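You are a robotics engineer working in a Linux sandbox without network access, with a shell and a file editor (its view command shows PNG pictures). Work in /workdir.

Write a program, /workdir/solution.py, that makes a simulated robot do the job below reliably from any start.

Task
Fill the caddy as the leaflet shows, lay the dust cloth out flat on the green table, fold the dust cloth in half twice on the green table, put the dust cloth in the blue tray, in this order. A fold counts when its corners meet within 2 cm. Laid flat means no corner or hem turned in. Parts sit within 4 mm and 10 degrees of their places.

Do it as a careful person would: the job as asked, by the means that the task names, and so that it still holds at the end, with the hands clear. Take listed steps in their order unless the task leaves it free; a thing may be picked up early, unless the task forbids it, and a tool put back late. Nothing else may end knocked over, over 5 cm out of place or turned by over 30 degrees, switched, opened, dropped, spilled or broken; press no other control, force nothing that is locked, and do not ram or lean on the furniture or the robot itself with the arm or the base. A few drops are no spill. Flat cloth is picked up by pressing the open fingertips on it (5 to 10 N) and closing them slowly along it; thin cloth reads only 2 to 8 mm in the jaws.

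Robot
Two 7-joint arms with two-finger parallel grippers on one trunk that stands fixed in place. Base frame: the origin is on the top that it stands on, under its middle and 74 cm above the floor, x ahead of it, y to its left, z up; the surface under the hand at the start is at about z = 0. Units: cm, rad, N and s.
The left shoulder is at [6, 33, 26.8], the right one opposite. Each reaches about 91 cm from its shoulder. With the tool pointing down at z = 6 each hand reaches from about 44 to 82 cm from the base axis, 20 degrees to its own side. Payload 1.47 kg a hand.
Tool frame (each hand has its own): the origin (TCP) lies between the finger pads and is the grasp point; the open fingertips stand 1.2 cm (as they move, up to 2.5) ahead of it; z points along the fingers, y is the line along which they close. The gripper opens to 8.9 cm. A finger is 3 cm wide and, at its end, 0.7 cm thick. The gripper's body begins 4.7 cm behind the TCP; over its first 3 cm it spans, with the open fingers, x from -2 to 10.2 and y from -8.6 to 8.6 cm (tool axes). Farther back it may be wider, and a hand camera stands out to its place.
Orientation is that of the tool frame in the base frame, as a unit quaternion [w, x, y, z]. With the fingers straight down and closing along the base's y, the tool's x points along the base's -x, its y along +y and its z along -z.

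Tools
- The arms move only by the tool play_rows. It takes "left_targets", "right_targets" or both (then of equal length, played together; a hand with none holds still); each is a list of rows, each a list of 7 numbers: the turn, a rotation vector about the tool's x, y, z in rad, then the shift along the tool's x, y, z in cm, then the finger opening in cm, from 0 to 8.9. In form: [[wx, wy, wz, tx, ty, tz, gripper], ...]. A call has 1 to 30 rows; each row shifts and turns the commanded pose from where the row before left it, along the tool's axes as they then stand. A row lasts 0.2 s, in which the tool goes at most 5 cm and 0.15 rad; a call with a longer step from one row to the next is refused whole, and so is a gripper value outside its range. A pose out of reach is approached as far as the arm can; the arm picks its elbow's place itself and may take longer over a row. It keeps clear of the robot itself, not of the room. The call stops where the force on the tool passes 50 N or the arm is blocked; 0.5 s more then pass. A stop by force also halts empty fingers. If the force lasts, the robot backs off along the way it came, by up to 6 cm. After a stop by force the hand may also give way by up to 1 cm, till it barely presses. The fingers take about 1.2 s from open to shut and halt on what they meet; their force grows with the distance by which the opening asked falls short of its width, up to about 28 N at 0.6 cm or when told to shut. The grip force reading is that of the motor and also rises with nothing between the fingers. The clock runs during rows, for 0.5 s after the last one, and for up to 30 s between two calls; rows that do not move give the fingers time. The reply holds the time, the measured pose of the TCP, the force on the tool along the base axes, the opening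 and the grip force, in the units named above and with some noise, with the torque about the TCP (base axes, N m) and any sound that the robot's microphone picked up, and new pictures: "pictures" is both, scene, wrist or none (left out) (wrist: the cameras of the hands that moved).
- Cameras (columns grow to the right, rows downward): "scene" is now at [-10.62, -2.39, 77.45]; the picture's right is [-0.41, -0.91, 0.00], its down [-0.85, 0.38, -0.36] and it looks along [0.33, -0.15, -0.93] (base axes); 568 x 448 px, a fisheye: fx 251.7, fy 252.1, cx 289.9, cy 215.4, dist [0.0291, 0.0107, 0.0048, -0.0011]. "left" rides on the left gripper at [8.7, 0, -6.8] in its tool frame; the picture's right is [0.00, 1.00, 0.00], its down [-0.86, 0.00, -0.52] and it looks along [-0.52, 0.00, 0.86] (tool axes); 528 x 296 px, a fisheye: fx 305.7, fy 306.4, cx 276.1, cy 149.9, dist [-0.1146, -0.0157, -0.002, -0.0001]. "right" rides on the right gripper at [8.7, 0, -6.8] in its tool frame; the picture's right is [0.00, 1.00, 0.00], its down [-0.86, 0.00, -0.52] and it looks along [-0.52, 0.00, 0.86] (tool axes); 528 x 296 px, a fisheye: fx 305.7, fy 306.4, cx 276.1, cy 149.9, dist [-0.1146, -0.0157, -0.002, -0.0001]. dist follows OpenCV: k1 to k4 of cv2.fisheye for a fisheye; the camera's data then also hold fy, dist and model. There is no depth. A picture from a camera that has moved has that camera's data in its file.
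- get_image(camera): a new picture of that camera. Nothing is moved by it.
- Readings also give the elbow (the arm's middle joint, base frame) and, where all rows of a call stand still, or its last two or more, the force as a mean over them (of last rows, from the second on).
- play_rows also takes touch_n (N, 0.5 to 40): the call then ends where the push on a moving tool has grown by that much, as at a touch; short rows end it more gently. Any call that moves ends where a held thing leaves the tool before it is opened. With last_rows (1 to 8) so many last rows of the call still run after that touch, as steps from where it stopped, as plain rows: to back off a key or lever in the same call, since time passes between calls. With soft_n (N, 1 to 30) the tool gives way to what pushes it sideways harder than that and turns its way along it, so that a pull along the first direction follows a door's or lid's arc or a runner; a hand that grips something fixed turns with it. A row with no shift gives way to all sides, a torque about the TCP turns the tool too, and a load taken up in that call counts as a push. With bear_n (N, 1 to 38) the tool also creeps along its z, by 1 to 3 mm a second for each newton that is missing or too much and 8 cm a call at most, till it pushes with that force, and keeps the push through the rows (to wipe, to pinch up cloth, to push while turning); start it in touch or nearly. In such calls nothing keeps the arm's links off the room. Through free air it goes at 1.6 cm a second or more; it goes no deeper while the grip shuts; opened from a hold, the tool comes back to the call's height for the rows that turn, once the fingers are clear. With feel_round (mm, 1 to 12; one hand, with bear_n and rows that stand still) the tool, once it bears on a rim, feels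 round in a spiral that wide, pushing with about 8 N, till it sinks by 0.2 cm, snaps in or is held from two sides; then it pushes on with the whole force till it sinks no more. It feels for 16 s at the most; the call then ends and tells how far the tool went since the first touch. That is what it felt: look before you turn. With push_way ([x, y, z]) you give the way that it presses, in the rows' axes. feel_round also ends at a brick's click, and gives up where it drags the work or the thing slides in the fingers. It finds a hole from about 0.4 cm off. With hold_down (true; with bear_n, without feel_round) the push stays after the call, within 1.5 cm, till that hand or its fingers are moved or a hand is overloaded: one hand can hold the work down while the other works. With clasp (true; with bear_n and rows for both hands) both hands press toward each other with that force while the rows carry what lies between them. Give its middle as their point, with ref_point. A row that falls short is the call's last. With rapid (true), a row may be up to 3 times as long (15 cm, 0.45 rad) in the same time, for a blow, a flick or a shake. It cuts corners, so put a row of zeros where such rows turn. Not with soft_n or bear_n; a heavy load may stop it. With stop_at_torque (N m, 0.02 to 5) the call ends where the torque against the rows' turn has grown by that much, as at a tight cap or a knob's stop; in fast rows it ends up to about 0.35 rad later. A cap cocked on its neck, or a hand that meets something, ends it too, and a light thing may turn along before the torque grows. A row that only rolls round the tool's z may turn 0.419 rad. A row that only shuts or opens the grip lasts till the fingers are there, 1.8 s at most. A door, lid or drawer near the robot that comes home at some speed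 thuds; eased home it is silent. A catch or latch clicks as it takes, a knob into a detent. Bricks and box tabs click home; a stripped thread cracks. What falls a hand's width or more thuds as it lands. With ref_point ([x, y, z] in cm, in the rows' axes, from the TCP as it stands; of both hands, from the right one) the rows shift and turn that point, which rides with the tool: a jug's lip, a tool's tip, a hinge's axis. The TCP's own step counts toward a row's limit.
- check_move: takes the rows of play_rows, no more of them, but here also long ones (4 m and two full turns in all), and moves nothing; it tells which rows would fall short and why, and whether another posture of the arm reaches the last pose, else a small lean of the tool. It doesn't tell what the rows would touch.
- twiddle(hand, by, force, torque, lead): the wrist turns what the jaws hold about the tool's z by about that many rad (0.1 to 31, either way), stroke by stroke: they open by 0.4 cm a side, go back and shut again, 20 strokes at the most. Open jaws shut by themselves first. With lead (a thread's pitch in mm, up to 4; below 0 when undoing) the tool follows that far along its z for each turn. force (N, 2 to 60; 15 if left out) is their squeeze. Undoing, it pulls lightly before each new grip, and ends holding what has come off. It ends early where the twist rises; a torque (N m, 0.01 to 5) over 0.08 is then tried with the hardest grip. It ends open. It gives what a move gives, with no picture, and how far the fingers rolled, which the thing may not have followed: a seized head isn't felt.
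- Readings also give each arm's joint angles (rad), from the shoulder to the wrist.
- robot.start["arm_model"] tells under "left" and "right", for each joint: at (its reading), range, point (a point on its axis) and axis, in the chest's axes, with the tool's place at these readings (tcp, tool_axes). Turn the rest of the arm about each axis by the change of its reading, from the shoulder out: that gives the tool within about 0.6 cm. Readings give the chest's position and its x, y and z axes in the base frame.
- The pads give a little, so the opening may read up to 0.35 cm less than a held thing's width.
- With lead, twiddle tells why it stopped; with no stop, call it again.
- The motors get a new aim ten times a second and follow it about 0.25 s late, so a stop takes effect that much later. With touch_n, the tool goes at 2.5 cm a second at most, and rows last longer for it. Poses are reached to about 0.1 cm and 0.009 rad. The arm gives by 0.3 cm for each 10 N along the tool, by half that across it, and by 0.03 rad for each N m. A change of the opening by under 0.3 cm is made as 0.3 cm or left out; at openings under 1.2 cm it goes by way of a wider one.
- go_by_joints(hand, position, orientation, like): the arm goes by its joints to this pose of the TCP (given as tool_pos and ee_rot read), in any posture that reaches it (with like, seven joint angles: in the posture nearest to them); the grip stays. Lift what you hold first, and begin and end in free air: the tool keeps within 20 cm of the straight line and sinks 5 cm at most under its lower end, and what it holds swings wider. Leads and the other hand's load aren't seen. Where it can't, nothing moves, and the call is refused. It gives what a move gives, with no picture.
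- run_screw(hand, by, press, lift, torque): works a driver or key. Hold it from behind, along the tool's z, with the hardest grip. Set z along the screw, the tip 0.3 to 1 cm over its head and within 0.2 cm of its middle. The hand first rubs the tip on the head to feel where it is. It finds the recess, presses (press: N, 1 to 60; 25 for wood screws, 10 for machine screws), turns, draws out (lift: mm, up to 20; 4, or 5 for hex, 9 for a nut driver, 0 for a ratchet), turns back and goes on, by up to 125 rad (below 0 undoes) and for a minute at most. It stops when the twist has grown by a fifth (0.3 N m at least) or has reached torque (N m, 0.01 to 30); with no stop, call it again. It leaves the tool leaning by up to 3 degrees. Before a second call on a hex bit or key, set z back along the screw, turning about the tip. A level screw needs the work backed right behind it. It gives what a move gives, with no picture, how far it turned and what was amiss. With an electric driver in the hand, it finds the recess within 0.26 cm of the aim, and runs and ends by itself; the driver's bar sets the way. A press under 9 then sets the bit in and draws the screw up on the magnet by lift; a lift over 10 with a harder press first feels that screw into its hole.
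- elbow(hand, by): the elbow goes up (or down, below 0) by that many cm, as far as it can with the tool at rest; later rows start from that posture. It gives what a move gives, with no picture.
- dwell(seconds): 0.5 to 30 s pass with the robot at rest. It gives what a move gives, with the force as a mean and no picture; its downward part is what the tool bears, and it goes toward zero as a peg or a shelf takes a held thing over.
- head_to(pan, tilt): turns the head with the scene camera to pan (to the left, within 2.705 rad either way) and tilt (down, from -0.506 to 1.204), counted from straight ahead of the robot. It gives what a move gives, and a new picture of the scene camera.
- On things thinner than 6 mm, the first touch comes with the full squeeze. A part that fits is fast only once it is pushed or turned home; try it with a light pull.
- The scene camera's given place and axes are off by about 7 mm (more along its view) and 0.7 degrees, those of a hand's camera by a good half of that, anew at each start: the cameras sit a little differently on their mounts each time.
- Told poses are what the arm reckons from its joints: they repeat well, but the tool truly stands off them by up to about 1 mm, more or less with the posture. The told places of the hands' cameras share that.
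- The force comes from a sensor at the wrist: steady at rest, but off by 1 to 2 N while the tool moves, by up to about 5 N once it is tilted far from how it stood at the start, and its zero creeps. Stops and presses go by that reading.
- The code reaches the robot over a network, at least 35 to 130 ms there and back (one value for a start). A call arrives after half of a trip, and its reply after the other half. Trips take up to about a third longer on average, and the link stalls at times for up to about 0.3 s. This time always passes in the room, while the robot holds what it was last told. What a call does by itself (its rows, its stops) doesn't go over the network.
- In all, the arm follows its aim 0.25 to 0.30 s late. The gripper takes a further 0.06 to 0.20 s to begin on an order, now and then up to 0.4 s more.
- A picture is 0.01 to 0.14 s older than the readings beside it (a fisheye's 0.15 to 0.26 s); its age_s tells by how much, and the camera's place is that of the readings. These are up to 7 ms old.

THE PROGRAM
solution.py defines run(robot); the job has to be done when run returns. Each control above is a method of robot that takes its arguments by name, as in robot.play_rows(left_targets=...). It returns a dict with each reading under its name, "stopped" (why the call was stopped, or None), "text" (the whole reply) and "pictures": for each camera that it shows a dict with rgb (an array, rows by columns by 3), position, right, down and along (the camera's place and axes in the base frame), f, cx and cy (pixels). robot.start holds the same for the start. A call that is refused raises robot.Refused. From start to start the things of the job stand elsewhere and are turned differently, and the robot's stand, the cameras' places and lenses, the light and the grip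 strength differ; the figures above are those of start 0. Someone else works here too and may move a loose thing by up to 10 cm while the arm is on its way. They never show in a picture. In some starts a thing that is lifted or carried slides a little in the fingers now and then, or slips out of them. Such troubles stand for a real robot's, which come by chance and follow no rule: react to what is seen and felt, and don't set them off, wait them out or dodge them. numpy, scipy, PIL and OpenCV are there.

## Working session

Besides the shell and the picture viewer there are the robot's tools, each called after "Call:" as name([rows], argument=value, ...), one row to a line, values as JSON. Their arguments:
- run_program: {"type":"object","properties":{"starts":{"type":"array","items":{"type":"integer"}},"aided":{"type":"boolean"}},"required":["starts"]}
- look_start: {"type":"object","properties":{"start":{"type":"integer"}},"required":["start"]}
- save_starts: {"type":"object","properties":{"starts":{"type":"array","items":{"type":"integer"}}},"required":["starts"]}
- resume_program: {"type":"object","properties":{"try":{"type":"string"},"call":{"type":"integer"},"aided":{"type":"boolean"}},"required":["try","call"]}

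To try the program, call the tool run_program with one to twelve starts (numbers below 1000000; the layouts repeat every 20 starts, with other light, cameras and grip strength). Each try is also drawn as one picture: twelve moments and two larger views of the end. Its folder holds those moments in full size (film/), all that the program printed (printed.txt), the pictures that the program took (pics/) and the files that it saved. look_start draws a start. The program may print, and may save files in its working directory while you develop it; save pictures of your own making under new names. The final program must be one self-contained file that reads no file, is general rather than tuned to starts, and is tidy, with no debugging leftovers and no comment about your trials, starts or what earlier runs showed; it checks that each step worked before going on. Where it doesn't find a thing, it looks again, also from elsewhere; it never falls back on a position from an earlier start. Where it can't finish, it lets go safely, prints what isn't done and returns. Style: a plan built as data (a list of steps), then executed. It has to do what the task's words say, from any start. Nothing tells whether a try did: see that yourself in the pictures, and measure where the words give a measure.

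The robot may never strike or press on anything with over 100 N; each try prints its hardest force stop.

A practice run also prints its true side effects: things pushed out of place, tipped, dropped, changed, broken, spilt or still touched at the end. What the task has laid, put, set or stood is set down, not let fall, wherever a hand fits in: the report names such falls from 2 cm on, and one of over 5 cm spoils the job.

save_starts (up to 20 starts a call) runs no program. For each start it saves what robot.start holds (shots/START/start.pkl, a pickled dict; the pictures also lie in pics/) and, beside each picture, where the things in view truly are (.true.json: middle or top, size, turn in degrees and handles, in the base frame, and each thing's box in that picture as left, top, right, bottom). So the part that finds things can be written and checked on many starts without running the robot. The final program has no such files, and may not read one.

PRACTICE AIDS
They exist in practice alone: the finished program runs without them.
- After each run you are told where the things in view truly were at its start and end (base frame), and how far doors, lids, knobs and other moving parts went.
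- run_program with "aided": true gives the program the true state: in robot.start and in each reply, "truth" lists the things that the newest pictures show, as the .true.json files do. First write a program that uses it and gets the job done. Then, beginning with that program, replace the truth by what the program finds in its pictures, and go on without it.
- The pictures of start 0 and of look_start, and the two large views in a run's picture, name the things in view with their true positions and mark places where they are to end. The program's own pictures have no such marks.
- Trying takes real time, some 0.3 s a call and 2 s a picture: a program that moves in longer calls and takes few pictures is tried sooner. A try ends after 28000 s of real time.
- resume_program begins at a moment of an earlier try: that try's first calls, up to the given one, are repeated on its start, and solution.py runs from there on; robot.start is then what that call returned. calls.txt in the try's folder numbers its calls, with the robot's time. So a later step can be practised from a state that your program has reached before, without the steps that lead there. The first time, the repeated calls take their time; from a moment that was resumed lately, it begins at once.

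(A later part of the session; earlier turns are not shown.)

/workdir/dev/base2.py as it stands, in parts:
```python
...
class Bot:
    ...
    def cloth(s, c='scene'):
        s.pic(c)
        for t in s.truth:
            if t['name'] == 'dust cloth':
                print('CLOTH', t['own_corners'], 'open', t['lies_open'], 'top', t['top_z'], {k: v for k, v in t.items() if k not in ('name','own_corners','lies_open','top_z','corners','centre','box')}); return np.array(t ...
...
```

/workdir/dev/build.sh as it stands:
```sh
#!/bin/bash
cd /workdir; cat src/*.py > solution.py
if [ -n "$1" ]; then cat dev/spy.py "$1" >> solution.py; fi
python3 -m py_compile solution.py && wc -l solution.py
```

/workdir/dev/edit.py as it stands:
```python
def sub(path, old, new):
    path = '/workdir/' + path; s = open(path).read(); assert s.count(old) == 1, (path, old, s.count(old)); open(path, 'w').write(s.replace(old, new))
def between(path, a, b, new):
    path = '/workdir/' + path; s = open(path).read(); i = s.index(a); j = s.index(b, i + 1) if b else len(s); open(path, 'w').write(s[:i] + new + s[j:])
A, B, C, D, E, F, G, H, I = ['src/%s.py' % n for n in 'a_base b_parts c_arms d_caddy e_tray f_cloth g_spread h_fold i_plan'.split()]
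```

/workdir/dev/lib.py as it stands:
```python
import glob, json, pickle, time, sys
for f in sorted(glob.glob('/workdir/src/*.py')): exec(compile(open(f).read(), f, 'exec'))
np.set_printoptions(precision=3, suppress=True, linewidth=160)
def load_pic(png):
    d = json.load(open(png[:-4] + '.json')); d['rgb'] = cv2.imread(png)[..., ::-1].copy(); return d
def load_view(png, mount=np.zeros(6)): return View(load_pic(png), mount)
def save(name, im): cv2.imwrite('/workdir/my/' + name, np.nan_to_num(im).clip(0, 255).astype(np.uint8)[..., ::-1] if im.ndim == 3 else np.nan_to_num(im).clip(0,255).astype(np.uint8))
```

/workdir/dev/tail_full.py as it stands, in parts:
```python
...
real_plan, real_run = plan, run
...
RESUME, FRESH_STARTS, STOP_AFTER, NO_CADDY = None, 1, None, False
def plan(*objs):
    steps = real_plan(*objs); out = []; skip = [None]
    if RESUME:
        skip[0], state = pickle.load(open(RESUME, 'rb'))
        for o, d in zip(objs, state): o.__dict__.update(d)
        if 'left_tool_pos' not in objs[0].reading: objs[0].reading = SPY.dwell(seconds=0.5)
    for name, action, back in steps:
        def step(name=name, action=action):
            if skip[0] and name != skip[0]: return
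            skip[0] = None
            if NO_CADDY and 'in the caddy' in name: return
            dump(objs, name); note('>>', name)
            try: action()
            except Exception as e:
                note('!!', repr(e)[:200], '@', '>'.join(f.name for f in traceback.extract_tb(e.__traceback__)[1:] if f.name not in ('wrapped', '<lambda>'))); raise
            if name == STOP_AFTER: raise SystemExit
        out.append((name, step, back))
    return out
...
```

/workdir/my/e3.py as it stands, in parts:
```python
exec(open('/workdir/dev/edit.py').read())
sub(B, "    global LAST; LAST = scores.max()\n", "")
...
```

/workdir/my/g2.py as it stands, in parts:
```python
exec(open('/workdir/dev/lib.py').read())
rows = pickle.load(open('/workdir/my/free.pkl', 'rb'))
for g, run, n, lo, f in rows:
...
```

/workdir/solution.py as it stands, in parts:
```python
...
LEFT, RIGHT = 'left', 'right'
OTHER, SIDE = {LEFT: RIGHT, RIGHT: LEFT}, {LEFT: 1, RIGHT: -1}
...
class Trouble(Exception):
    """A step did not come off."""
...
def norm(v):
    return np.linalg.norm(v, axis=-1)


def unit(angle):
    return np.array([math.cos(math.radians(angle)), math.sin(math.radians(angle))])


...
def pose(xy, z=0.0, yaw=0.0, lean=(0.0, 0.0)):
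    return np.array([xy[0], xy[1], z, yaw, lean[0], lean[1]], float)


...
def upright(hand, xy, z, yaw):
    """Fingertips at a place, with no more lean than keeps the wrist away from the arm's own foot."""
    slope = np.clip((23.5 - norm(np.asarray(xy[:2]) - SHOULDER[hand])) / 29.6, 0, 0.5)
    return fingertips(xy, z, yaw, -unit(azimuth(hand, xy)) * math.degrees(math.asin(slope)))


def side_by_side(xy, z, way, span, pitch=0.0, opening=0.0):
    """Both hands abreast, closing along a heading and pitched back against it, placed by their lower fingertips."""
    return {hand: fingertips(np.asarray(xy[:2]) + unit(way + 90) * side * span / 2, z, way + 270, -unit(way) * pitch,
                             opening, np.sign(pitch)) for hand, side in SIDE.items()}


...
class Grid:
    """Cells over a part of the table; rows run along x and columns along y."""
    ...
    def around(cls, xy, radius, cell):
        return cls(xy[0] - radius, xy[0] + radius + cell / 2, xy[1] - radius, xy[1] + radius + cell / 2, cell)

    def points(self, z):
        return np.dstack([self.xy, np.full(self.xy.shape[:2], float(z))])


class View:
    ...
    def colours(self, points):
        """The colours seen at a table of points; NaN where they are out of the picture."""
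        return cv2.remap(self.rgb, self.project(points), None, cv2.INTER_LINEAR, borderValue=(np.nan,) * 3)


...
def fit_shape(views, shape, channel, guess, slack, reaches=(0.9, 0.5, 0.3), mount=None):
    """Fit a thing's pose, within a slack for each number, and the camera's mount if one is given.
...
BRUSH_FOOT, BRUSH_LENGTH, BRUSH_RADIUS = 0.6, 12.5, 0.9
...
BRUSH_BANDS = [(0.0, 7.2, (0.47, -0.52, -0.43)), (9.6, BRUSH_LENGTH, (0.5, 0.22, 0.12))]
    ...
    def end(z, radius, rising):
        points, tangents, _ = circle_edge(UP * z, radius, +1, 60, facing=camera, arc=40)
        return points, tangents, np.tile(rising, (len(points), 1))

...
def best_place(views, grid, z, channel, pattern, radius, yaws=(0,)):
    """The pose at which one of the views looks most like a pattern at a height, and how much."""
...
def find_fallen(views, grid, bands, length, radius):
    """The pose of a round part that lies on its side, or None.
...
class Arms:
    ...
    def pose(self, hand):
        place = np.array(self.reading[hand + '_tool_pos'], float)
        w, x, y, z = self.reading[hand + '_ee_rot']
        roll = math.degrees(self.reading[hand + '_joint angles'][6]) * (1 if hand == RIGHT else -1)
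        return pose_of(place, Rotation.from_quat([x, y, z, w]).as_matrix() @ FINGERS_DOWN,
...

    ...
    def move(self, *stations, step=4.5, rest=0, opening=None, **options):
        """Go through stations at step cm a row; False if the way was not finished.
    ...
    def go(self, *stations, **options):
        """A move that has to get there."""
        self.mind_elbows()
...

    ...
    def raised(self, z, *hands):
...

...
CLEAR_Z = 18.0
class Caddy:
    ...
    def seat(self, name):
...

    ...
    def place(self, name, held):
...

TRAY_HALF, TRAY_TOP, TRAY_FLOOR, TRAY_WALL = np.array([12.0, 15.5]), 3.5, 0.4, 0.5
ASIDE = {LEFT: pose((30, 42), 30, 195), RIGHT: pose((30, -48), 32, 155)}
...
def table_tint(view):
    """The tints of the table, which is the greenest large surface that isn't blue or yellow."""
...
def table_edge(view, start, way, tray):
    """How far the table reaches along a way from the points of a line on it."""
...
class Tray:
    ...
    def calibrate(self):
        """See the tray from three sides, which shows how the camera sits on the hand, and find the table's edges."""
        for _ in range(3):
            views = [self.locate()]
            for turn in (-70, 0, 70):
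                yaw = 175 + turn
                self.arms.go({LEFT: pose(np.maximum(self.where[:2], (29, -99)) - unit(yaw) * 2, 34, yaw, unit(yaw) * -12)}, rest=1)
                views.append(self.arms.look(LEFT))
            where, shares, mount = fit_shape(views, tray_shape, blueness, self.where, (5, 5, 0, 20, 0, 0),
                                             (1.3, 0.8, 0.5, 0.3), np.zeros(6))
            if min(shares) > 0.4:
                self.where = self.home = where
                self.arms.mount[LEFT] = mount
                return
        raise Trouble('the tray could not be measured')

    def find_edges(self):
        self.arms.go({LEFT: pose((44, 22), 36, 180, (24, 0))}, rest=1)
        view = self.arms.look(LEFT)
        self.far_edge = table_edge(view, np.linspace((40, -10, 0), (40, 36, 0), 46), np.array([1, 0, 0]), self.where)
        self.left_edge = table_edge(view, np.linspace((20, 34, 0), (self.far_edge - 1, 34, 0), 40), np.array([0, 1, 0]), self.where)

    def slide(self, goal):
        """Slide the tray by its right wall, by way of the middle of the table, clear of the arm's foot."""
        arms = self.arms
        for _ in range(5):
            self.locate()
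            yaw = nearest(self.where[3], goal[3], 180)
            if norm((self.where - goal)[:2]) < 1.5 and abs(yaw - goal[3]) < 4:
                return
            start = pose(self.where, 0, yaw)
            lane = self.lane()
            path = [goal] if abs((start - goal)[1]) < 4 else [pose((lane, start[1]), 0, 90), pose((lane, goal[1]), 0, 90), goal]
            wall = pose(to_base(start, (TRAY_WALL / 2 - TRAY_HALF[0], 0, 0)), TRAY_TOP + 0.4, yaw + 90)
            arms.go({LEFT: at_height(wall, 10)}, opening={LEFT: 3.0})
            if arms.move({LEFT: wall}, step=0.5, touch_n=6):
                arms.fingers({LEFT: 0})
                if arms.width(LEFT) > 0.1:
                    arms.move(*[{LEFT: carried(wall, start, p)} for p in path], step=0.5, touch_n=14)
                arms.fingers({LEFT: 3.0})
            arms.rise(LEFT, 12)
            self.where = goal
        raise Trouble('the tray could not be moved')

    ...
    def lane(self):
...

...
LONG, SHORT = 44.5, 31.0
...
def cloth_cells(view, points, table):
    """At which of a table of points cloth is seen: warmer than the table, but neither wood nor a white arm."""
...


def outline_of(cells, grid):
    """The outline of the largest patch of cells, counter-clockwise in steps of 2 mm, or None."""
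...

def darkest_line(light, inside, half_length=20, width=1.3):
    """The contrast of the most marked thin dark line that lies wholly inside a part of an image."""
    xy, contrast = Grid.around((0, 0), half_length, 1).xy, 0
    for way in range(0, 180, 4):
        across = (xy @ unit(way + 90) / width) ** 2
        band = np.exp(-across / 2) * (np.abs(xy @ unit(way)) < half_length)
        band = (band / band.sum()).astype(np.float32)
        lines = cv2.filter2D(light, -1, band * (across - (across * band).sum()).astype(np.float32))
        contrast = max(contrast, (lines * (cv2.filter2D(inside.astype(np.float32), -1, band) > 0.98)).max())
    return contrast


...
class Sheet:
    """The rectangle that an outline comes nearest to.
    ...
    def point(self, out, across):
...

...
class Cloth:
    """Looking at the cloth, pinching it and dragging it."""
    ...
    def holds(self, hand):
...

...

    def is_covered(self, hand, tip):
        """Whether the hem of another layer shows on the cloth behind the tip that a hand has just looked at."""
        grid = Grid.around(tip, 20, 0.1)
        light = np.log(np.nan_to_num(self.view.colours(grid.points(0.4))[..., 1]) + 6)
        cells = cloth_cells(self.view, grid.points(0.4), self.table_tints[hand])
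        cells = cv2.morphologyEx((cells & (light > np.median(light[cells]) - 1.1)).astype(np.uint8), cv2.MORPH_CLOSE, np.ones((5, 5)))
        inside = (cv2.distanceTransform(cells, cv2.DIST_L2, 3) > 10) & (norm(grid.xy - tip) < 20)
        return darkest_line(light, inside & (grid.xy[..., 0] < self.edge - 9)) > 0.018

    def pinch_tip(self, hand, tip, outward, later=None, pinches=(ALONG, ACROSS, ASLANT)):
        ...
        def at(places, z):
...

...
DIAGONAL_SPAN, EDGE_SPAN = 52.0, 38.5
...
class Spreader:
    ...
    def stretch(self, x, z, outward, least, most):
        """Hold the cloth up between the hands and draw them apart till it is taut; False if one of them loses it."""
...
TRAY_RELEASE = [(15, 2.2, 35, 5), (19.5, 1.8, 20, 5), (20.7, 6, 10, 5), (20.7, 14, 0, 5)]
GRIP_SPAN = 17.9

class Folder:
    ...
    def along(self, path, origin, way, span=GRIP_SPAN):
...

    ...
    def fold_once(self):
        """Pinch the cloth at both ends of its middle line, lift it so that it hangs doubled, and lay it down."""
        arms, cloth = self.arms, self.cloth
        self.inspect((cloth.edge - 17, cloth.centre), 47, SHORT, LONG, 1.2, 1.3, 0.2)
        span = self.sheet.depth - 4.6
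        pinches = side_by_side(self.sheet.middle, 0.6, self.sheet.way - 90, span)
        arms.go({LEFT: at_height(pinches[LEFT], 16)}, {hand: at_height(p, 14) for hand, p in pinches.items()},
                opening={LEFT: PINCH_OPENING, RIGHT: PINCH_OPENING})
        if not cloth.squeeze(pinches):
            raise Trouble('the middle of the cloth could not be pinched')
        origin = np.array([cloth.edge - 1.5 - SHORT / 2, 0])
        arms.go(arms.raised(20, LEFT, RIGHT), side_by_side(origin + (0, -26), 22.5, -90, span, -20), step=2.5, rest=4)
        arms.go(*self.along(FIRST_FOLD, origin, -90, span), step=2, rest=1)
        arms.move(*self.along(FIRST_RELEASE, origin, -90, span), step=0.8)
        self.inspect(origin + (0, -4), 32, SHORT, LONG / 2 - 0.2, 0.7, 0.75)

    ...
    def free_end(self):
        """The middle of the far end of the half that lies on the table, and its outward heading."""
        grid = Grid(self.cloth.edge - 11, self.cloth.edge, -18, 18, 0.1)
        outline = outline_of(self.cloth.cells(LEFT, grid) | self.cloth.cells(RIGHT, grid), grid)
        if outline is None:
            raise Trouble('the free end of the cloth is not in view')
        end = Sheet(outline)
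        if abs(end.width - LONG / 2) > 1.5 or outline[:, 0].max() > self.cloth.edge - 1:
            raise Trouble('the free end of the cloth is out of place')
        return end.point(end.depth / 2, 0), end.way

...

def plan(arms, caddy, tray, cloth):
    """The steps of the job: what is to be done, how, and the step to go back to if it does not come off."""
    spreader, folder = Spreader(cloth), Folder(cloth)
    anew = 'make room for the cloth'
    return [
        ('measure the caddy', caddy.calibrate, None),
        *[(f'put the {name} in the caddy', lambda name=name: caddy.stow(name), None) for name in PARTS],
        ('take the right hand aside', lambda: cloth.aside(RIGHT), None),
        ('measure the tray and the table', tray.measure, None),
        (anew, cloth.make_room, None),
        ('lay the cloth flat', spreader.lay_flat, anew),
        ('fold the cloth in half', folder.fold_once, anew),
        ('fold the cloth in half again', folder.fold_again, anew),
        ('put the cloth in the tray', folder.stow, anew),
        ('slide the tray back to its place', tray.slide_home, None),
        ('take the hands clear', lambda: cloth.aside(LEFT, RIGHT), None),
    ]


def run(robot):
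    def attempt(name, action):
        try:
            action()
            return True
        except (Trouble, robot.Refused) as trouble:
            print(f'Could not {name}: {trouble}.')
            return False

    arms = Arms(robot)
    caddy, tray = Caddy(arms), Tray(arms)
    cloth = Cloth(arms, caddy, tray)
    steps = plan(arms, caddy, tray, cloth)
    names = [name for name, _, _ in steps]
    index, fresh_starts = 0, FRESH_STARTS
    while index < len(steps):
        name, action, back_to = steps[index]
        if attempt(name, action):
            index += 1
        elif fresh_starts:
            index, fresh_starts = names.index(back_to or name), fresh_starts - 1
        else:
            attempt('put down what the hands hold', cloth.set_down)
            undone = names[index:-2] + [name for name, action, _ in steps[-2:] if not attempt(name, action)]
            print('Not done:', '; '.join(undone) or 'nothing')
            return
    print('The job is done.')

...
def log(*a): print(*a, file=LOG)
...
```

```bash
cd /workdir; cp -r src my/src_backup7; cat > my/e1.py <<'EOF'
exec(open('/workdir/dev/edit.py').read())
sub(F, '''def darkest_line(light, inside, half_length=20, width=1.3):''', '''def darkest_line(light, inside, half_length, width=1.3):''')
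sub(F, '''    def is_covered(self, hand, tip):
        """Whether the hem of another layer shows on the cloth behind the tip that a hand has just looked at."""
        grid = Grid.around(tip, 20, 0.1)
        light = np.log(np.nan_to_num(self.view.colours(grid.points(0.4))[..., 1]) + 6)
        cells = cloth_cells(self.view, grid.points(0.4), self.table_tints[hand])
        cells = cv2.morphologyEx((cells & (light > np.median(light[cells]) - 1.1)).astype(np.uint8), cv2.MORPH_CLOSE, np.ones((5, 5)))
        inside = (cv2.distanceTransform(cells, cv2.DIST_L2, 3) > 10) & (norm(grid.xy - tip) < 20)
        return darkest_line(light, inside & (grid.xy[..., 0] < self.edge - 9)) > 0.018
''', '''    def shadow_line(self, hand, xy, radius, length, off_hem, off_edge):
        """The contrast of the darkest line on the cloth round a place that a hand has just looked at.

        Only lines count that keep some way off the cloth's hem and the table's edge.
        """
        grid = Grid.around(xy, radius, 0.1)
        light = np.log(np.nan_to_num(self.view.colours(grid.points(0.4))[..., 1]) + 6)
        cells = cloth_cells(self.view, grid.points(0.4), self.table_tints[hand])
        if not cells.any():
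            return 0
        cells &= light > np.median(light[cells]) - 1.1
        cells = cv2.morphologyEx(cells.astype(np.uint8), cv2.MORPH_CLOSE, np.ones((5, 5)))
        inside = cv2.distanceTransform(cells, cv2.DIST_L2, 3) > off_hem / grid.cell
        inside &= (norm(grid.xy - xy) < radius) & (grid.xy[..., 0] < self.edge - off_edge)
        return darkest_line(light, inside, round(length / 2 / grid.cell))

    def is_covered(self, hand, tip):
        """Whether the hem of another layer shows behind a tip."""
        return self.shadow_line(hand, tip, 20, 4.0, 1.0, 9) > 0.018

    def is_turned_in(self, hand, corner):
        """Whether the upper of two layers has its corner turned back."""
        return self.shadow_line(hand, corner, 5, 1.2, 0.4, 1.5) > 0.04
''')
sub(H, '''        origin = np.array([cloth.edge - 1.5 - SHORT / 2, 0])''', '''        origin = np.array([min(cloth.edge - 1.5, FOLDING_REACH) - SHORT / 2, 0])''')
sub(H, '''GRIP_SPAN = 17.9''', '''GRIP_SPAN, FOLDING_REACH = 17.9, 51.0''')
sub(H, '''        return end.point(end.depth / 2, 0), end.way''', '''        if self.cloth.is_turned_in(RIGHT, end.point(end.depth / 2, -end.width / 2)):
            raise Trouble('a corner of the cloth is turned in')
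        return end.point(end.depth / 2, 0), end.way''')
EOF
python3 my/e1.py; cat > my/g3.py <<'EOF'
exec(open('/workdir/dev/lib.py').read())
rows = pickle.load(open('/workdir/my/free.pkl', 'rb'))
class T: pass
out = []
for g, run, n, lo, f in rows:
    v = load_view(f); table = table_tint(v)
    edge = 49 if lo[0, 0] < 46 else 54
    grid = Grid(edge - 11, edge - 0.6, -18, 18, 0.1)
    fl = sorted(glob.glob(f.rsplit('/', 1)[0] + '/*.png'), key=lambda s: int(s.split('/')[-1].split('_')[0])); vl = load_view(fl[fl.index(f) - 1])
    o = outline_of(cloth_cells(v, grid.points(0.3), table) | cloth_cells(vl, grid.points(0.3), table_tint(vl)), grid); s = Sheet(o)
    t = T(); t.far_edge = edge; c = Cloth(None, None, t); c.view = v; c.table_tints[RIGHT] = table
    corner = s.point(s.depth / 2, -s.width / 2)
    out.append((round(g, 1), round(float(c.shadow_line(RIGHT, corner, 5, 1.2, 0.4, 1.5)), 3), bool(c.is_turned_in(RIGHT, corner))))
print(out)
EOF
python3 my/g3.py; grep -h "measures True" runs/064_start106/res.txt | head -4 | cut -c1-160; python3 -m pyflakes --version; dev/build.sh; python3 -m pyflakes solution.py; awk 'length > 130' solution.py | wc -l; awk '{print length}' solution.py | sort -n | tail -3
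```

```text
[(np.float64(2.4), 0.088, True), (np.float64(1.8), 0.012, False), (np.float64(1.4), 0.012, False), (np.float64(1.4), 0.016, False), (np.float64(1.0), 0.015, False), (np.float64(1.0), 0.01, False), (np.float64(1.0), 0.011, False), (np.float64(0.9), 0.016, False), (np.float64(0.9), 0.014, False), (np.float64(0.8), 0.014, False), (np.float64(0.8), 0.016, False), (np.float64(0.7), 0.013, False), (np.float64(0.7), 0.017, False), (np.float64(0.7), 0.013, False), (np.float64(0.7), 0.018, False), (np.float64(0.6), 0.014, False), (np.float64(0.6), 0.013, False), (np.float64(0.6), 0.014, False), (np.float64(0.6), 0.013, False), (np.float64(0.5), 0.013, False), (np.float64(0.4), 0.015, False), (np.float64(0.4), 0.017, False), (np.float64(0.4), 0.016, False), (np.float64(0.4), 0.018, False), (np.float64(0.4), 0.014, False), (np.float64(0.3), 0.015, False), (np.float64(0.2), 0.015, False), (np.float64(0.2), 0.015, False), (np.float64(0.2), 0.018, False)]
n439 t896 measures True mid [31.8 -6.4] way 0.2 31.1 x 44.8 flaw 1.0 true sides [29.7, 31.1, 43.0, 44.5, 54.3, 52.2] open 1.0 top 0.8
n442 t898 measures True mid [31.8 -6.4] way 0.3 31.2 x 44.8 flaw 1.0 true sides [29.7, 31.1, 43.0, 44.5, 54.3, 52.2] open 1.0 top 0.8
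n454 t938 measures True mid [32.  -4.6] way -0.1 31.1 x 22.1 flaw 0.5 true sides [29.8, 30.7, 2.0, 0.4, 30.9, 29.7] open 0.5 top 1.2
n476 t1000 measures True mid [38.1 -0.5] way 0.3 15.3 x 22.1 flaw 0.5 true sides [2.1, 1.8, 1.8, 0.5, 1.3, 2.5] open 0.27 top 1.9
1788 solution.py
7
132
133
133
python3.13: No module named pyflakes
python3.13: No module named pyflakes
```

```bash
cd /workdir; cat > my/e2.py <<'EOF'
exec(open('/workdir/dev/edit.py').read())
sub(I, '''        except (Trouble, robot.Refused) as trouble:''', '''        except (Trouble, ValueError, robot.Refused) as trouble:''')
EOF
python3 my/e2.py; dev/build.sh; python3 - <<'EOF'
import ast, re, collections
src = open('/workdir/solution.py').read(); tree = ast.parse(src)
words = collections.Counter(re.findall(r'[A-Za-z_]\w*', src))
defs = set()
for n in ast.walk(tree):
    if isinstance(n, (ast.FunctionDef, ast.ClassDef)): defs.add(n.name)
    if isinstance(n, ast.Name) and isinstance(n.ctx, ast.Store): defs.add(n.id)
    if isinstance(n, ast.Attribute) and isinstance(n.ctx, ast.Store): defs.add(n.attr)
    if isinstance(n, ast.alias): defs.add(n.asname or n.name)
print('once:', [d for d in defs if words[d] == 1])
for f in ast.walk(tree):
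    if isinstance(f, ast.FunctionDef):
        st = {n.id for n in ast.walk(f) if isinstance(n, ast.Name) and isinstance(n.ctx, ast.Store)} | {a.arg for a in f.args.args}
        ld = {n.id for n in ast.walk(f) if isinstance(n, ast.Name) and isinstance(n.ctx, ast.Load)}
        u = st - ld - {'_', 'self'}
        if u: print(f.name, u)
print(re.findall(r'open\(|pickle|truth|start \d|trial', src))
EOF
awk 'length > 125 {print FILENAME": "FNR": "$0}' src/*.py
```

```text
1788 solution.py
once: ['TRAY_FLOOR']
tape_shape {'camera'}
plan {'arms'}
[]
src/b_parts.py: 140:     if max(shares) < 0.85 and find_fallen(views, Grid.around(where, 10, 0.3), BRUSH_BANDS, BRUSH_LENGTH, BRUSH_RADIUS) is not None:
src/b_parts.py: 171:                 band, beside = ((along > start) & (along < end) & wide for wide in (across < 0.55, np.abs(across - 1.8) < 0.3))
src/d_caddy.py: 238:         fits = [fit_shape([view], shape, part.channel, guess, (0.04, 0.04, 1, 0, 1, 1), (0.7, 0.4, 0.3)) for guess in guesses]
src/d_caddy.py: 308:             arms.go(arms.raised(CLEAR_Z, RIGHT), {RIGHT: pose(self.seat(name)[:2] - unit(here[3]) * back, z, here[3], lean)}, rest=1)
src/e_tray.py: 55:         likeness, where = best_place(views, Grid(10, 56, -25, 50, 0.5), TRAY_TOP - 1, blueness, tray_pattern, 23, range(0, 180, 3))
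src/e_tray.py: 79:                 self.arms.go({LEFT: pose(np.maximum(self.where[:2], (29, -99)) - unit(yaw) * 2, 34, yaw, unit(yaw) * -12)}, rest=1)
src/e_tray.py: 93:         self.left_edge = table_edge(view, np.linspace((20, 34, 0), (self.far_edge - 1, 34, 0), 40), np.array([0, 1, 0]), self.where)
src/e_tray.py: 105:             path = [goal] if abs((start - goal)[1]) < 4 else [pose((lane, start[1]), 0, 90), pose((lane, goal[1]), 0, 90), goal]
src/f_cloth.py: 239:         """Pinch a tip of the cloth, which pleats more readily one way than another; False if it is gone or won't be caught."""
src/g_spread.py: 131:                     if cloth.holds(OTHER[holder]) and self.stretch(40, 32, 135, 28, 46) and abs(self.span - EDGE_SPAN - 1) < 5:
src/h_fold.py: 59:         self.arms.go({LEFT: upright(LEFT, starts[LEFT] + (0, 4), 16, 270)}, {RIGHT: upright(RIGHT, starts[RIGHT] - (0, 8), 14, 270)})
src/h_fold.py: 69:             arms.move(*self.along([(place[0], place[1] + higher, 40, opening) for opening in (2.5, 0)], brink, 0), step=0.6, rest=2)
src/h_fold.py: 110:         turning = [((self.cloth.edge - 2, 0), 6, 0, 35), ((46, 0), 20, 0, 25), ((40, 8), 20, -30, 25), ((36, 18), 20, -60, 25),
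```

```bash
cd /workdir; cat > my/e3.py <<'EOF'
exec(open('/workdir/dev/edit.py').read())
sub(E, 'TRAY_HALF, TRAY_TOP, TRAY_FLOOR, TRAY_WALL = np.array([12.0, 15.5]), 3.5, 0.4, 0.5', 'TRAY_HALF, TRAY_TOP, TRAY_WALL = np.array([12.0, 15.5]), 3.5, 0.5')
sub(I, 'def plan(arms, caddy, tray, cloth):', 'def plan(caddy, tray, cloth):')
sub(I, 'steps = plan(arms, caddy, tray, cloth)', 'steps = plan(caddy, tray, cloth)')
sub(B, '''    if max(shares) < 0.85 and find_fallen(views, Grid.around(where, 10, 0.3), BRUSH_BANDS, BRUSH_LENGTH, BRUSH_RADIUS) is not None:
        return None''', '''    near = Grid.around(where, 10, 0.3)
    if max(shares) < 0.85 and find_fallen(views, near, BRUSH_BANDS, BRUSH_LENGTH, BRUSH_RADIUS) is not None:
        return None''')
sub(B, '''                band, beside = ((along > start) & (along < end) & wide for wide in (across < 0.55, np.abs(across - 1.8) < 0.3))
''', '''                abreast = (along > start) & (along < end)
                band, beside = abreast & (across < 0.55), abreast & (np.abs(across - 1.8) < 0.3)
''')
sub(D, '''        fits = [fit_shape([view], shape, part.channel, guess, (0.04, 0.04, 1, 0, 1, 1), (0.7, 0.4, 0.3)) for guess in guesses]''',
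 '''        slack = (0.04, 0.04, 1, 0, 1, 1)
        fits = [fit_shape([view], shape, part.channel, guess, slack, (0.7, 0.4, 0.3)) for guess in guesses]''')
sub(D, '''            arms.go(arms.raised(CLEAR_Z, RIGHT), {RIGHT: pose(self.seat(name)[:2] - unit(here[3]) * back, z, here[3], lean)}, rest=1)''',
 '''            station = pose(self.seat(name)[:2] - unit(here[3]) * back, z, here[3], lean)
            arms.go(arms.raised(CLEAR_Z, RIGHT), {RIGHT: station}, rest=1)''')
sub(E, '''        likeness, where = best_place(views, Grid(10, 56, -25, 50, 0.5), TRAY_TOP - 1, blueness, tray_pattern, 23, range(0, 180, 3))''',
 '''        grid = Grid(10, 56, -25, 50, 0.5)
        likeness, where = best_place(views, grid, TRAY_TOP - 1, blueness, tray_pattern, 23, range(0, 180, 3))''')
sub(E, '''            for turn in (-70, 0, 70):
                yaw = 175 + turn
                self.arms.go({LEFT: pose(np.maximum(self.where[:2], (29, -99)) - unit(yaw) * 2, 34, yaw, unit(yaw) * -12)}, rest=1)''',
 '''            over = np.array([max(self.where[0], 29), self.where[1]])
            for yaw in (105, 175, 245):
                self.arms.go({LEFT: pose(over - unit(yaw) * 2, 34, yaw, unit(yaw) * -12)}, rest=1)''')
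sub(E, '''        self.far_edge = table_edge(view, np.linspace((40, -10, 0), (40, 36, 0), 46), np.array([1, 0, 0]), self.where)
        self.left_edge = table_edge(view, np.linspace((20, 34, 0), (self.far_edge - 1, 34, 0), 40), np.array([0, 1, 0]), self.where)''',
 '''        ahead, left, _ = np.eye(3)
        self.far_edge = table_edge(view, np.linspace((40, -10, 0), (40, 36, 0), 46), ahead, self.where)
        self.left_edge = table_edge(view, np.linspace((20, 34, 0), (self.far_edge - 1, 34, 0), 40), left, self.where)''')
sub(E, '''            lane = self.lane()
            path = [goal] if abs((start - goal)[1]) < 4 else [pose((lane, start[1]), 0, 90), pose((lane, goal[1]), 0, 90), goal]''',
 '''            detour = [pose((self.lane(), p[1]), 0, 90) for p in (start, goal)]
            path = [goal] if abs((start - goal)[1]) < 4 else [*detour, goal]''')
sub(F, '''        """Pinch a tip of the cloth, which pleats more readily one way than another; False if it is gone or won't be caught."""''',
 '''        """Pinch a tip, which pleats more readily one way than another; False if it is gone or won't be caught."""''')
sub(G, '''                    if cloth.holds(OTHER[holder]) and self.stretch(40, 32, 135, 28, 46) and abs(self.span - EDGE_SPAN - 1) < 5:''',
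 '''                    taut = cloth.holds(OTHER[holder]) and self.stretch(40, 32, 135, 28, 46)
                    if taut and abs(self.span - EDGE_SPAN - 1) < 5:''')
sub(H, '''        self.arms.go({LEFT: upright(LEFT, starts[LEFT] + (0, 4), 16, 270)}, {RIGHT: upright(RIGHT, starts[RIGHT] - (0, 8), 14, 270)})''',
 '''        self.arms.go({LEFT: upright(LEFT, starts[LEFT] + (0, 4), 16, 270)},
                     {RIGHT: upright(RIGHT, starts[RIGHT] - (0, 8), 14, 270)})''')
sub(H, '''            arms.move(*self.along([(place[0], place[1] + higher, 40, opening) for opening in (2.5, 0)], brink, 0), step=0.6, rest=2)''',
 '''            closing = [(place[0], place[1] + higher, 40, opening) for opening in (2.5, 0)]
            arms.move(*self.along(closing, brink, 0), step=0.6, rest=2)''')
sub(H, '''        turning = [((self.cloth.edge - 2, 0), 6, 0, 35), ((46, 0), 20, 0, 25), ((40, 8), 20, -30, 25), ((36, 18), 20, -60, 25),
                   (wall + unit(way) * 8, 19, way, 25)]
        arms.go(*[side_by_side(xy, z, heading_there, GRIP_SPAN, pitch) for xy, z, heading_there, pitch in turning], step=2.5)''',
 '''        turning = [((self.cloth.edge - 2, 0), 6, 0, 35), ((46, 0), 20, 0, 25), ((40, 8), 20, -30, 25),
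                   ((36, 18), 20, -60, 25), (wall + unit(way) * 8, 19, way, 25)]
        arms.go(*[side_by_side(xy, z, turn, GRIP_SPAN, pitch) for xy, z, turn, pitch in turning], step=2.5)''')
sub('/workdir/dev/tail_full.py', '''def plan(*objs):
    steps = real_plan(*objs); out = []; skip = [None]''', '''def plan(*objs):
    steps = real_plan(*objs); out = []; skip = [None]; objs = (objs[0].arms, *objs)''')
EOF
python3 my/e3.py; cat dev/edit.py; dev/build.sh; cp solution.py my/final_v1.py; md5sum solution.py; python3 my/g3.py | cut -c1-120
```

```text
def sub(path, old, new):
    path = '/workdir/' + path; s = open(path).read(); assert s.count(old) == 1, (path, old, s.count(old)); open(path, 'w').write(s.replace(old, new))
def between(path, a, b, new):
    path = '/workdir/' + path; s = open(path).read(); i = s.index(a); j = s.index(b, i + 1) if b else len(s); open(path, 'w').write(s[:i] + new + s[j:])
A, B, C, D, E, F, G, H, I = ['src/%s.py' % n for n in 'a_base b_parts c_arms d_caddy e_tray f_cloth g_spread h_fold i_plan'.split()]
1797 solution.py
ed2ade4d06f5537688e779d9bc45a16b  solution.py
[(np.float64(2.4), 0.088, True), (np.float64(1.8), 0.012, False), (np.float64(1.4), 0.012, False), (np.float64(1.4), 0.0
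Traceback (most recent call last):
  File "/workdir/my/e3.py", line 54, in <module>
    sub('/workdir/dev/tail_full.py', '''def plan(*objs):
    ~~~^^^^^^^^^^^^^^^^^^^^^^^^^^^^^^^^^^^^^^^^^^^^^^^^^
        steps = real_plan(*objs); out = []; skip = [None]''', '''def plan(*objs):
        ^^^^^^^^^^^^^^^^^^^^^^^^^^^^^^^^^^^^^^^^^^^^^^^^^^^^^^^^^^^^^^^^^^^^^^^^^
        steps = real_plan(*objs); out = []; skip = [None]; objs = (objs[0].arms, *objs)''')
        ^^^^^^^^^^^^^^^^^^^^^^^^^^^^^^^^^^^^^^^^^^^^^^^^^^^^^^^^^^^^^^^^^^^^^^^^^^^^^^^^^^^
  File "<string>", line 2, in sub
FileNotFoundError: [Errno 2] No such file or directory: '/workdir//workdir/dev/tail_full.py'
```

```bash
cd /workdir; python3 - <<'EOF'
exec(open('/workdir/dev/edit.py').read())
sub('dev/tail_full.py', 'out = []; skip = [None]', 'out = []; skip = [None]; objs = (objs[0].arms, *objs)')
EOF
diff <(cat my/src_backup7/*.py) solution.py | grep -c '^[<>]'; tail -50 solution.py | head -22; md5sum solution.py
```

```text
90

FRESH_STARTS = 10


def plan(caddy, tray, cloth):
    """The steps of the job: what is to be done, how, and the step to go back to if it does not come off."""
    spreader, folder = Spreader(cloth), Folder(cloth)
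    anew = 'make room for the cloth'
    return [
        ('measure the caddy', caddy.calibrate, None),
        *[(f'put the {name} in the caddy', lambda name=name: caddy.stow(name), None) for name in PARTS],
        ('take the right hand aside', lambda: cloth.aside(RIGHT), None),
        ('measure the tray and the table', tray.measure, None),
        (anew, cloth.make_room, None),
        ('lay the cloth flat', spreader.lay_flat, anew),
        ('fold the cloth in half', folder.fold_once, anew),
        ('fold the cloth in half again', folder.fold_again, anew),
        ('put the cloth in the tray', folder.stow, anew),
        ('slide the tray back to its place', tray.slide_home, None),
        ('take the hands clear', lambda: cloth.aside(LEFT, RIGHT), None),
    ]

ed2ade4d06f5537688e779d9bc45a16b  solution.py
```

Call:
run_program(starts=[203,211,214,217,209,200])

```text
start 203: the program ran to its end; ended at 754 s after 376 calls; force stops 0; side effects: none; picture: runs/068_start203/film.png
truly, at the start (base frame, cm): touch-up caddy middle [24.1, -62.4, 2.7], turned 83.0 degrees; green paint sample middle [42.5, -78.0, 3.0], turned 52.0 degrees; blue paint sample middle [43.0, -42.0, 3.0], turned -106.0 degrees; yellow paint sample middle [36.8, -57.7, 3.0], turned -135.0 degrees; small tape roll middle [47.7, -59.3, 1.2], turned -169.0 degrees; round sash brush middle [46.0, -53.0, 6.9], turned 90.0 degrees; dust cloth middle [29.3, -24.2, 2.4], its own corners [[40.2, -14.4, 0.5], [27.5, -13.0, 0.1], [23.5, -18.0, 0.1], [27.0, -32.5, 0.5]], 22% lying open; green table top [24.0, -20.0, 0.0], turned 90.0 degrees; blue tray top [23.3, 9.7, 0.4], turned 94.0 degrees; leaflet middle [5.1, -69.0, 13.3], turned 90.0 degrees; blue tray middle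 [23.3, 9.7, 1.8], turned 94.0 degrees
truly, at the end (base frame, cm): touch-up caddy middle [24.1, -62.4, 2.7], turned 83.0 degrees; green paint sample middle [20.6, -68.2, 3.6], turned 2.0 degrees; blue paint sample middle [21.3, -61.9, 3.6], turned -136.0 degrees; yellow paint sample middle [22.0, -55.8, 3.6], turned -146.0 degrees; small tape roll middle [26.7, -68.3, 3.8], turned -108.0 degrees; round sash brush middle [28.1, -56.7, 6.9], turned 100.0 degrees; dust cloth middle [22.8, 11.3, 0.8], its own corners [[12.6, 3.4, 0.5], [12.6, 3.0, 0.9], [12.7, 2.8, 0.7], [13.0, 3.0, 0.6]], 27% lying open; green table top [24.0, -20.0, 0.0], turned 90.0 degrees; blue tray top [23.2, 9.6, 0.4], turned 94.0 degrees; leaflet middle [5.1, -69.0, 13.3], turned 90.0 degrees; blue tray middle [23.2, 9.6, 1.8], turned 94.0 degrees
The job is done.

start 211: the program ran to its end; ended at 769 s after 353 calls; force stops 0; side effects: none; picture: runs/068_start211/film.png
truly, at the start (base frame, cm): touch-up caddy middle [32.7, -79.0, 2.7], turned 96.0 degrees; green paint sample middle [32.0, -48.2, 3.0], turned 89.0 degrees; blue paint sample middle [38.8, -51.0, 3.0], turned 113.0 degrees; yellow paint sample middle [20.9, -47.5, 3.0], turned -148.0 degrees; small tape roll middle [47.7, -78.0, 1.2], turned -131.0 degrees; round sash brush middle [46.0, -63.0, 6.9], turned 90.0 degrees; dust cloth middle [29.6, -36.5, 2.4], its own corners [[35.4, -24.4, 0.5], [24.4, -26.8, 0.1], [24.1, -34.2, 1.6], [29.9, -45.3, 0.3]], 20% lying open; green table top [24.0, -30.0, 0.0], turned 90.0 degrees; blue tray top [29.9, -0.3, 0.4], turned 94.0 degrees; leaflet middle [9.0, -75.2, 13.3], turned 92.0 degrees; blue tray middle [29.9, -0.3, 1.8], turned 94.0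 degrees
truly, at the end (base frame, cm): touch-up caddy middle [32.7, -79.0, 2.7], turned 96.0 degrees; green paint sample middle [30.6, -85.3, 3.6], turned 69.0 degrees; blue paint sample middle [30.0, -79.2, 3.6], turned 74.0 degrees; yellow paint sample middle [29.3, -73.1, 3.6], turned -148.0 degrees; small tape roll middle [36.6, -84.0, 3.8], turned -80.0 degrees; round sash brush middle [35.4, -72.6, 6.9], turned 120.0 degrees; dust cloth middle [29.3, 1.1, 0.8], its own corners [[19.3, -7.0, 0.5], [19.3, -7.0, 0.9], [19.5, -7.3, 0.8], [19.2, -7.3, 0.7]], 27% lying open; green table top [24.0, -30.0, 0.0], turned 90.0 degrees; blue tray top [29.9, -0.4, 0.4], turned 94.0 degrees; leaflet middle [9.0, -75.2, 13.3], turned 92.0 degrees
The job is done.

start 214: the program ran to its end; ended at 1186 s after 557 calls; force stops 0; side effects: none; picture: runs/068_start214/film.png
truly, at the start (base frame, cm): touch-up caddy middle [23.9, -53.0, 2.7], turned 85.0 degrees; green paint sample middle [35.8, -35.4, 3.0], turned -48.0 degrees; blue paint sample middle [42.7, -46.2, 3.0], turned -22.0 degrees; yellow paint sample middle [39.7, -61.4, 3.0], turned 8.0 degrees; small tape roll middle [35.3, -71.9, 1.2], turned -136.0 degrees; round sash brush middle [46.0, -53.0, 6.9], turned 90.0 degrees; dust cloth middle [29.0, -20.9, 2.3], its own corners [[30.8, -8.4, 0.8], [21.0, -13.2, 0.1], [18.3, -16.9, 0.1], [33.3, -28.4, 0.2]], 24% lying open; green table top [24.0, -20.0, 0.0], turned 90.0 degrees; blue tray top [31.5, 11.7, 0.4], turned 117.0 degrees; leaflet middle [5.1, -69.0, 13.3], turned 90.0 degrees; blue tray middle [31.5, 11.7, 1.8], turned 117.0 degrees
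truly, at the end (base frame, cm): touch-up caddy middle [23.9, -53.0, 2.7], turned 85.0 degrees; green paint sample middle [20.6, -58.9, 3.6], turned -137.0 degrees; blue paint sample middle [21.1, -52.9, 3.6], turned -53.0 degrees; yellow paint sample middle [21.6, -46.7, 3.6], turned 8.0 degrees; small tape roll middle [26.7, -58.7, 3.8], turned -72.0 degrees; round sash brush middle [27.6, -47.2, 6.9], turned 94.0 degrees; dust cloth middle [30.3, 13.2, 0.8], its own corners [[23.8, 2.1, 0.5], [24.1, 1.9, 1.3], [24.3, 1.5, 0.8], [23.9, 1.7, 0.6]], 27% lying open; green table top [24.0, -20.0, 0.0], turned 90.0 degrees; blue tray top [31.5, 11.9, 0.4], turned 117.0 degrees; leaflet middle [5.1, -69.0, 13.3], turned 90.0 degrees; blue tray middle [31.5, 11.9, 1.8], turned 117.0 degrees
Could not fold the cloth in half: the edges of the cloth do not meet.
The job is done.

start 217: the program ran to its end; ended at 3072 s after 1488 calls; force stops 0; side effects: none; picture: runs/068_start217/film.png
truly, at the start (base frame, cm): touch-up caddy middle [27.4, -69.3, 2.7], turned 106.0 degrees; green paint sample middle [21.5, -46.0, 3.0], turned -80.0 degrees; blue paint sample middle [43.0, -73.1, 3.0], turned -90.0 degrees; yellow paint sample middle [35.6, -45.6, 3.0], turned 152.0 degrees; small tape roll middle [38.1, -89.9, 1.2], turned -86.0 degrees; round sash brush middle [46.0, -63.0, 6.9], turned 90.0 degrees; dust cloth middle [28.5, -34.4, 2.4], its own corners [[40.0, -26.1, 0.3], [27.6, -23.7, 1.0], [19.9, -28.6, 0.1], [26.9, -43.6, 0.1]], 22% lying open; green table top [24.0, -30.0, 0.0], turned 90.0 degrees; blue tray top [23.9, 3.1, 0.4], turned 81.0 degrees; leaflet middle [6.6, -78.0, 13.3], turned 89.0 degrees; blue tray middle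 [23.9, 3.1, 1.8], turned 81.0 degrees
truly, at the end (base frame, cm): touch-up caddy middle [27.4, -69.3, 2.7], turned 106.0 degrees; green paint sample middle [26.5, -75.9, 3.6], turned -90.0 degrees; blue paint sample middle [24.7, -70.1, 3.6], turned -100.0 degrees; yellow paint sample middle [22.9, -64.1, 3.6], turned 153.0 degrees; small tape roll middle [32.2, -73.7, 3.8], turned -29.0 degrees; round sash brush middle [28.8, -62.5, 6.9], turned 128.0 degrees; dust cloth middle [29.7, -16.6, 2.0], its own corners [[32.7, -18.9, 0.1], [20.7, -16.0, 0.1], [32.7, -12.7, 1.5], [35.7, -18.0, 2.1]], 16% lying open; green table top [24.0, -30.0, 0.0], turned 90.0 degrees; blue tray top [23.9, 3.5, 0.4], turned 82.0 degrees; leaflet middle [6.6, -78.0, 13.3], turned 89.0 degrees
Could not lay the cloth flat: the cloth is not in view.
Could not lay the cloth flat: the cloth is not in view.
Could not lay the cloth flat: the hands did not get to the ends of a long edge.
Could not lay the cloth flat: the cloth is not in view.
Could not lay the cloth flat: the cloth is not in view.
Could not lay the cloth flat: the cloth is not in view.
Could not lay the cloth flat: the cloth is not in view.
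Could not lay the cloth flat: the cloth is not in view.
Could not lay the cloth flat: the cloth is not in view.
Could not lay the cloth flat: the cloth is not in view.
Could not lay the cloth flat: the cloth is not in view.
Not done: lay the cloth flat; fold the cloth in half; fold the cloth in half again; put the cloth in the tray

start 209: the program ran to its end; ended at 709 s after 323 calls; force stops 0; side effects: none; picture: runs/068_start209/film.png
truly, at the start (base frame, cm): touch-up caddy middle [24.0, -63.8, 2.7], turned 96.0 degrees; green paint sample middle [42.7, -37.9, 3.0], turned 178.0 degrees; blue paint sample middle [48.7, -63.2, 3.0], turned 91.0 degrees; yellow paint sample middle [50.3, -42.5, 3.0], turned 164.0 degrees; small tape roll middle [41.6, -66.5, 1.2], turned 4.0 degrees; round sash brush middle [46.0, -53.0, 6.9], turned 90.0 degrees; dust cloth middle [31.2, -20.6, 2.1], its own corners [[34.4, -8.9, 1.5], [25.4, -12.1, 0.1], [24.5, -16.8, 0.1], [34.1, -30.1, 1.3]], 23% lying open; green table top [24.0, -20.0, 0.0], turned 90.0 degrees; blue tray top [25.1, 10.3, 0.4], turned 105.0 degrees; leaflet middle [5.4, -69.1, 13.3], turned 91.0 degrees; blue tray middle [25.1, 10.3, 1.8], turned 105.0 degrees
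truly, at the end (base frame, cm): touch-up caddy middle [24.0, -63.8, 2.7], turned 96.0 degrees; green paint sample middle [21.9, -70.1, 3.6], turned 168.0 degrees; blue paint sample middle [21.2, -64.0, 3.6], turned 41.0 degrees; yellow paint sample middle [20.6, -57.9, 3.6], turned 123.0 degrees; small tape roll middle [28.0, -68.9, 3.8], turned 44.0 degrees; round sash brush middle [26.6, -57.3, 6.9], turned 117.0 degrees; dust cloth middle [24.3, 12.3, 0.8], its own corners [[15.5, 3.0, 0.5], [15.8, 2.5, 0.9], [15.9, 2.2, 0.8], [15.8, 2.6, 0.6]], 26% lying open; green table top [24.0, -20.0, 0.0], turned 90.0 degrees; blue tray top [25.2, 10.7, 0.4], turned 104.0 degrees; leaflet middle [5.4, -69.1, 13.3], turned 91.0 degrees; blue tray middle [25.2, 10.7, 1.8], turned 104.0 degrees
The job is done.

start 200: the program ran to its end; ended at 875 s after 419 calls; force stops 0; side effects: none; picture: runs/068_start200/film.png
truly, at the start (base frame, cm): touch-up caddy middle [26.7, -72.2, 2.7], turned 82.0 degrees; green paint sample middle [40.2, -74.8, 3.0], turned 171.0 degrees; blue paint sample middle [47.4, -72.9, 3.0], turned 151.0 degrees; yellow paint sample middle [27.0, -48.6, 3.0], turned 2.0 degrees; small tape roll middle [51.1, -54.0, 1.2], turned -79.0 degrees; round sash brush middle [46.0, -63.0, 6.9], turned 90.0 degrees; dust cloth middle [33.1, -25.4, 2.4], its own corners [[36.5, -13.3, 0.4], [27.0, -15.5, 1.7], [22.8, -23.0, 0.1], [36.8, -32.9, 0.1]], 22% lying open; green table top [24.0, -30.0, 0.0], turned 90.0 degrees; blue tray top [26.5, 8.8, 0.4], turned 116.0 degrees; leaflet middle [7.3, -74.4, 13.3], turned 89.0 degrees; blue tray middle [26.5, 8.8, 1.8], turned 116.0 degrees
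truly, at the end (base frame, cm): touch-up caddy middle [26.7, -72.2, 2.7], turned 82.0 degrees; green paint sample middle [23.0, -77.8, 3.6], turned 141.0 degrees; blue paint sample middle [24.1, -71.8, 3.6], turned 92.0 degrees; yellow paint sample middle [24.9, -65.6, 3.6], turned 1.0 degrees; small tape roll middle [29.2, -78.0, 3.8], turned -20.0 degrees; round sash brush middle [30.9, -66.6, 6.9], turned 100.0 degrees; dust cloth middle [25.7, 10.3, 0.8], its own corners [[19.1, -0.6, 0.5], [19.3, -1.0, 1.1], [19.6, -1.0, 0.8], [19.1, -1.2, 0.7]], 26% lying open; green table top [24.0, -30.0, 0.0], turned 90.0 degrees; blue tray top [26.6, 8.9, 0.4], turned 115.0 degrees; leaflet middle [7.3, -74.4, 13.3], turned 89.0 degrees; blue tray middle [26.6, 8.9, 1.8], turned 115.0 degrees
The job is done.
```

```bash
cd /workdir; ls runs/068_start217/pics | grep png | sed 's/_/ /' | sort -n | awk '{printf "%s_%s ", $1, $2}' | sed 's/.png//g' | cut -c1-3000; echo; head -5 runs/068_start217/calls.txt
```

```text
000_left 000_right 000_scene 004_right 006_right 009_right 011_right 014_right 016_right 019_right 026_right 035_right 038_right 045_right 054_right 057_right 059_right 067_right 075_right 078_right 086_right 094_right 097_right 099_right 106_right 115_right 117_scene 122_left 125_left 128_left 130_left 132_left 145_left 148_scene 152_left 166_left 169_scene 172_right 175_right 184_left 186_left 188_left 190_left 205_right 207_right 210_right 212_right 223_scene 234_right 236_right 238_right 240_right 250_scene 262_left 264_left 266_left 268_left 280_scene 294_left 296_scene 299_left 301_scene 304_right 314_left 316_left 318_left 320_left 335_right 337_right 339_right 341_right 352_scene 365_left 367_scene 370_left 372_scene 375_right 385_left 387_left 390_left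 392_left 406_right 409_right 411_right 413_right 423_scene 433_right 435_right 437_right 439_right 449_scene 460_left 462_left 464_left 466_left 477_scene 487_right 489_right 491_right 493_right 503_scene 513_left 515_left 517_left 519_left 530_scene 540_right 542_right 544_right 546_right 556_scene 566_left 568_left 570_left 572_left 583_scene 600_left 602_scene 605_left 607_scene 610_right 620_left 622_left 624_left 626_left 629_left 631_left 633_left 635_left 650_right 652_right 654_right 656_right 666_scene 678_left 680_scene 683_left 685_scene 688_right 697_left 699_left 701_left 703_left 706_left 708_left 710_left 712_left 727_right 729_right 731_right 733_right 742_scene 755_left 757_scene 760_left 762_scene 765_right 774_left 776_left 778_left 780_left 783_left 785_left 787_left 789_left 792_left 794_left 796_left 798_left 813_right 815_right 817_right 819_right 829_scene 840_left 842_left 844_left 846_left 856_scene 866_right 868_right 870_right 872_right 881_scene 892_left 894_left 896_left 898_left 908_scene 918_right 920_right 922_right 924_right 933_scene 946_left 948_scene 951_left 953_scene 956_right 965_left 967_left 969_left 971_left 974_left 976_left 978_left 980_left 994_right 996_right 998_right 1000_right 1017_left 1019_left 1021_left 1023_left 1030_left 1032_left 1034_left 1036_left 1046_scene 1057_left 1059_left 1061_left 1063_left 1072_scene 1084_left 1086_scene 1089_left 1091_scene 1094_right 1103_left 1105_left 1107_left 1109_left 1112_left 1114_left 1116_left 1118_left 1132_right 1134_right 1136_right 1138_right 1148_scene 1158_right 1160_right 1162_right 1164_right 1173_scene 1186_left 1188_scene 1191_left 1193_scene 1196_right 1204_left 1206_left 1208_left 1210_left 1213_left 1215_left 1217_left 1219_left 1232_right 1234_right 1236_right 1238_right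 1245_right 1247_right 1249_right 1251_right 1262_scene 1273_left 1275_left 1277_left 1279_left 1289_scene 1300_right 1302_right 1304_right 1306_right 1315_scene 1326_left 1328_left 1330_left 1332_left 1343_scene 1356_left 1358_scene 1361_left 1363_scene 1366_right 1375_left 1377_left 1379_left 1381_left 1384_left 1386_left 1388_left 1390_left 1404_right 1406_right 1408_right 1410_right 1420_scene 1430_right 1432_righ

1 1.0 s play_rows
2 6.0 s play_rows
3 6.1 s get_image
4 8.2 s play_rows
5 8.3 s get_image
```

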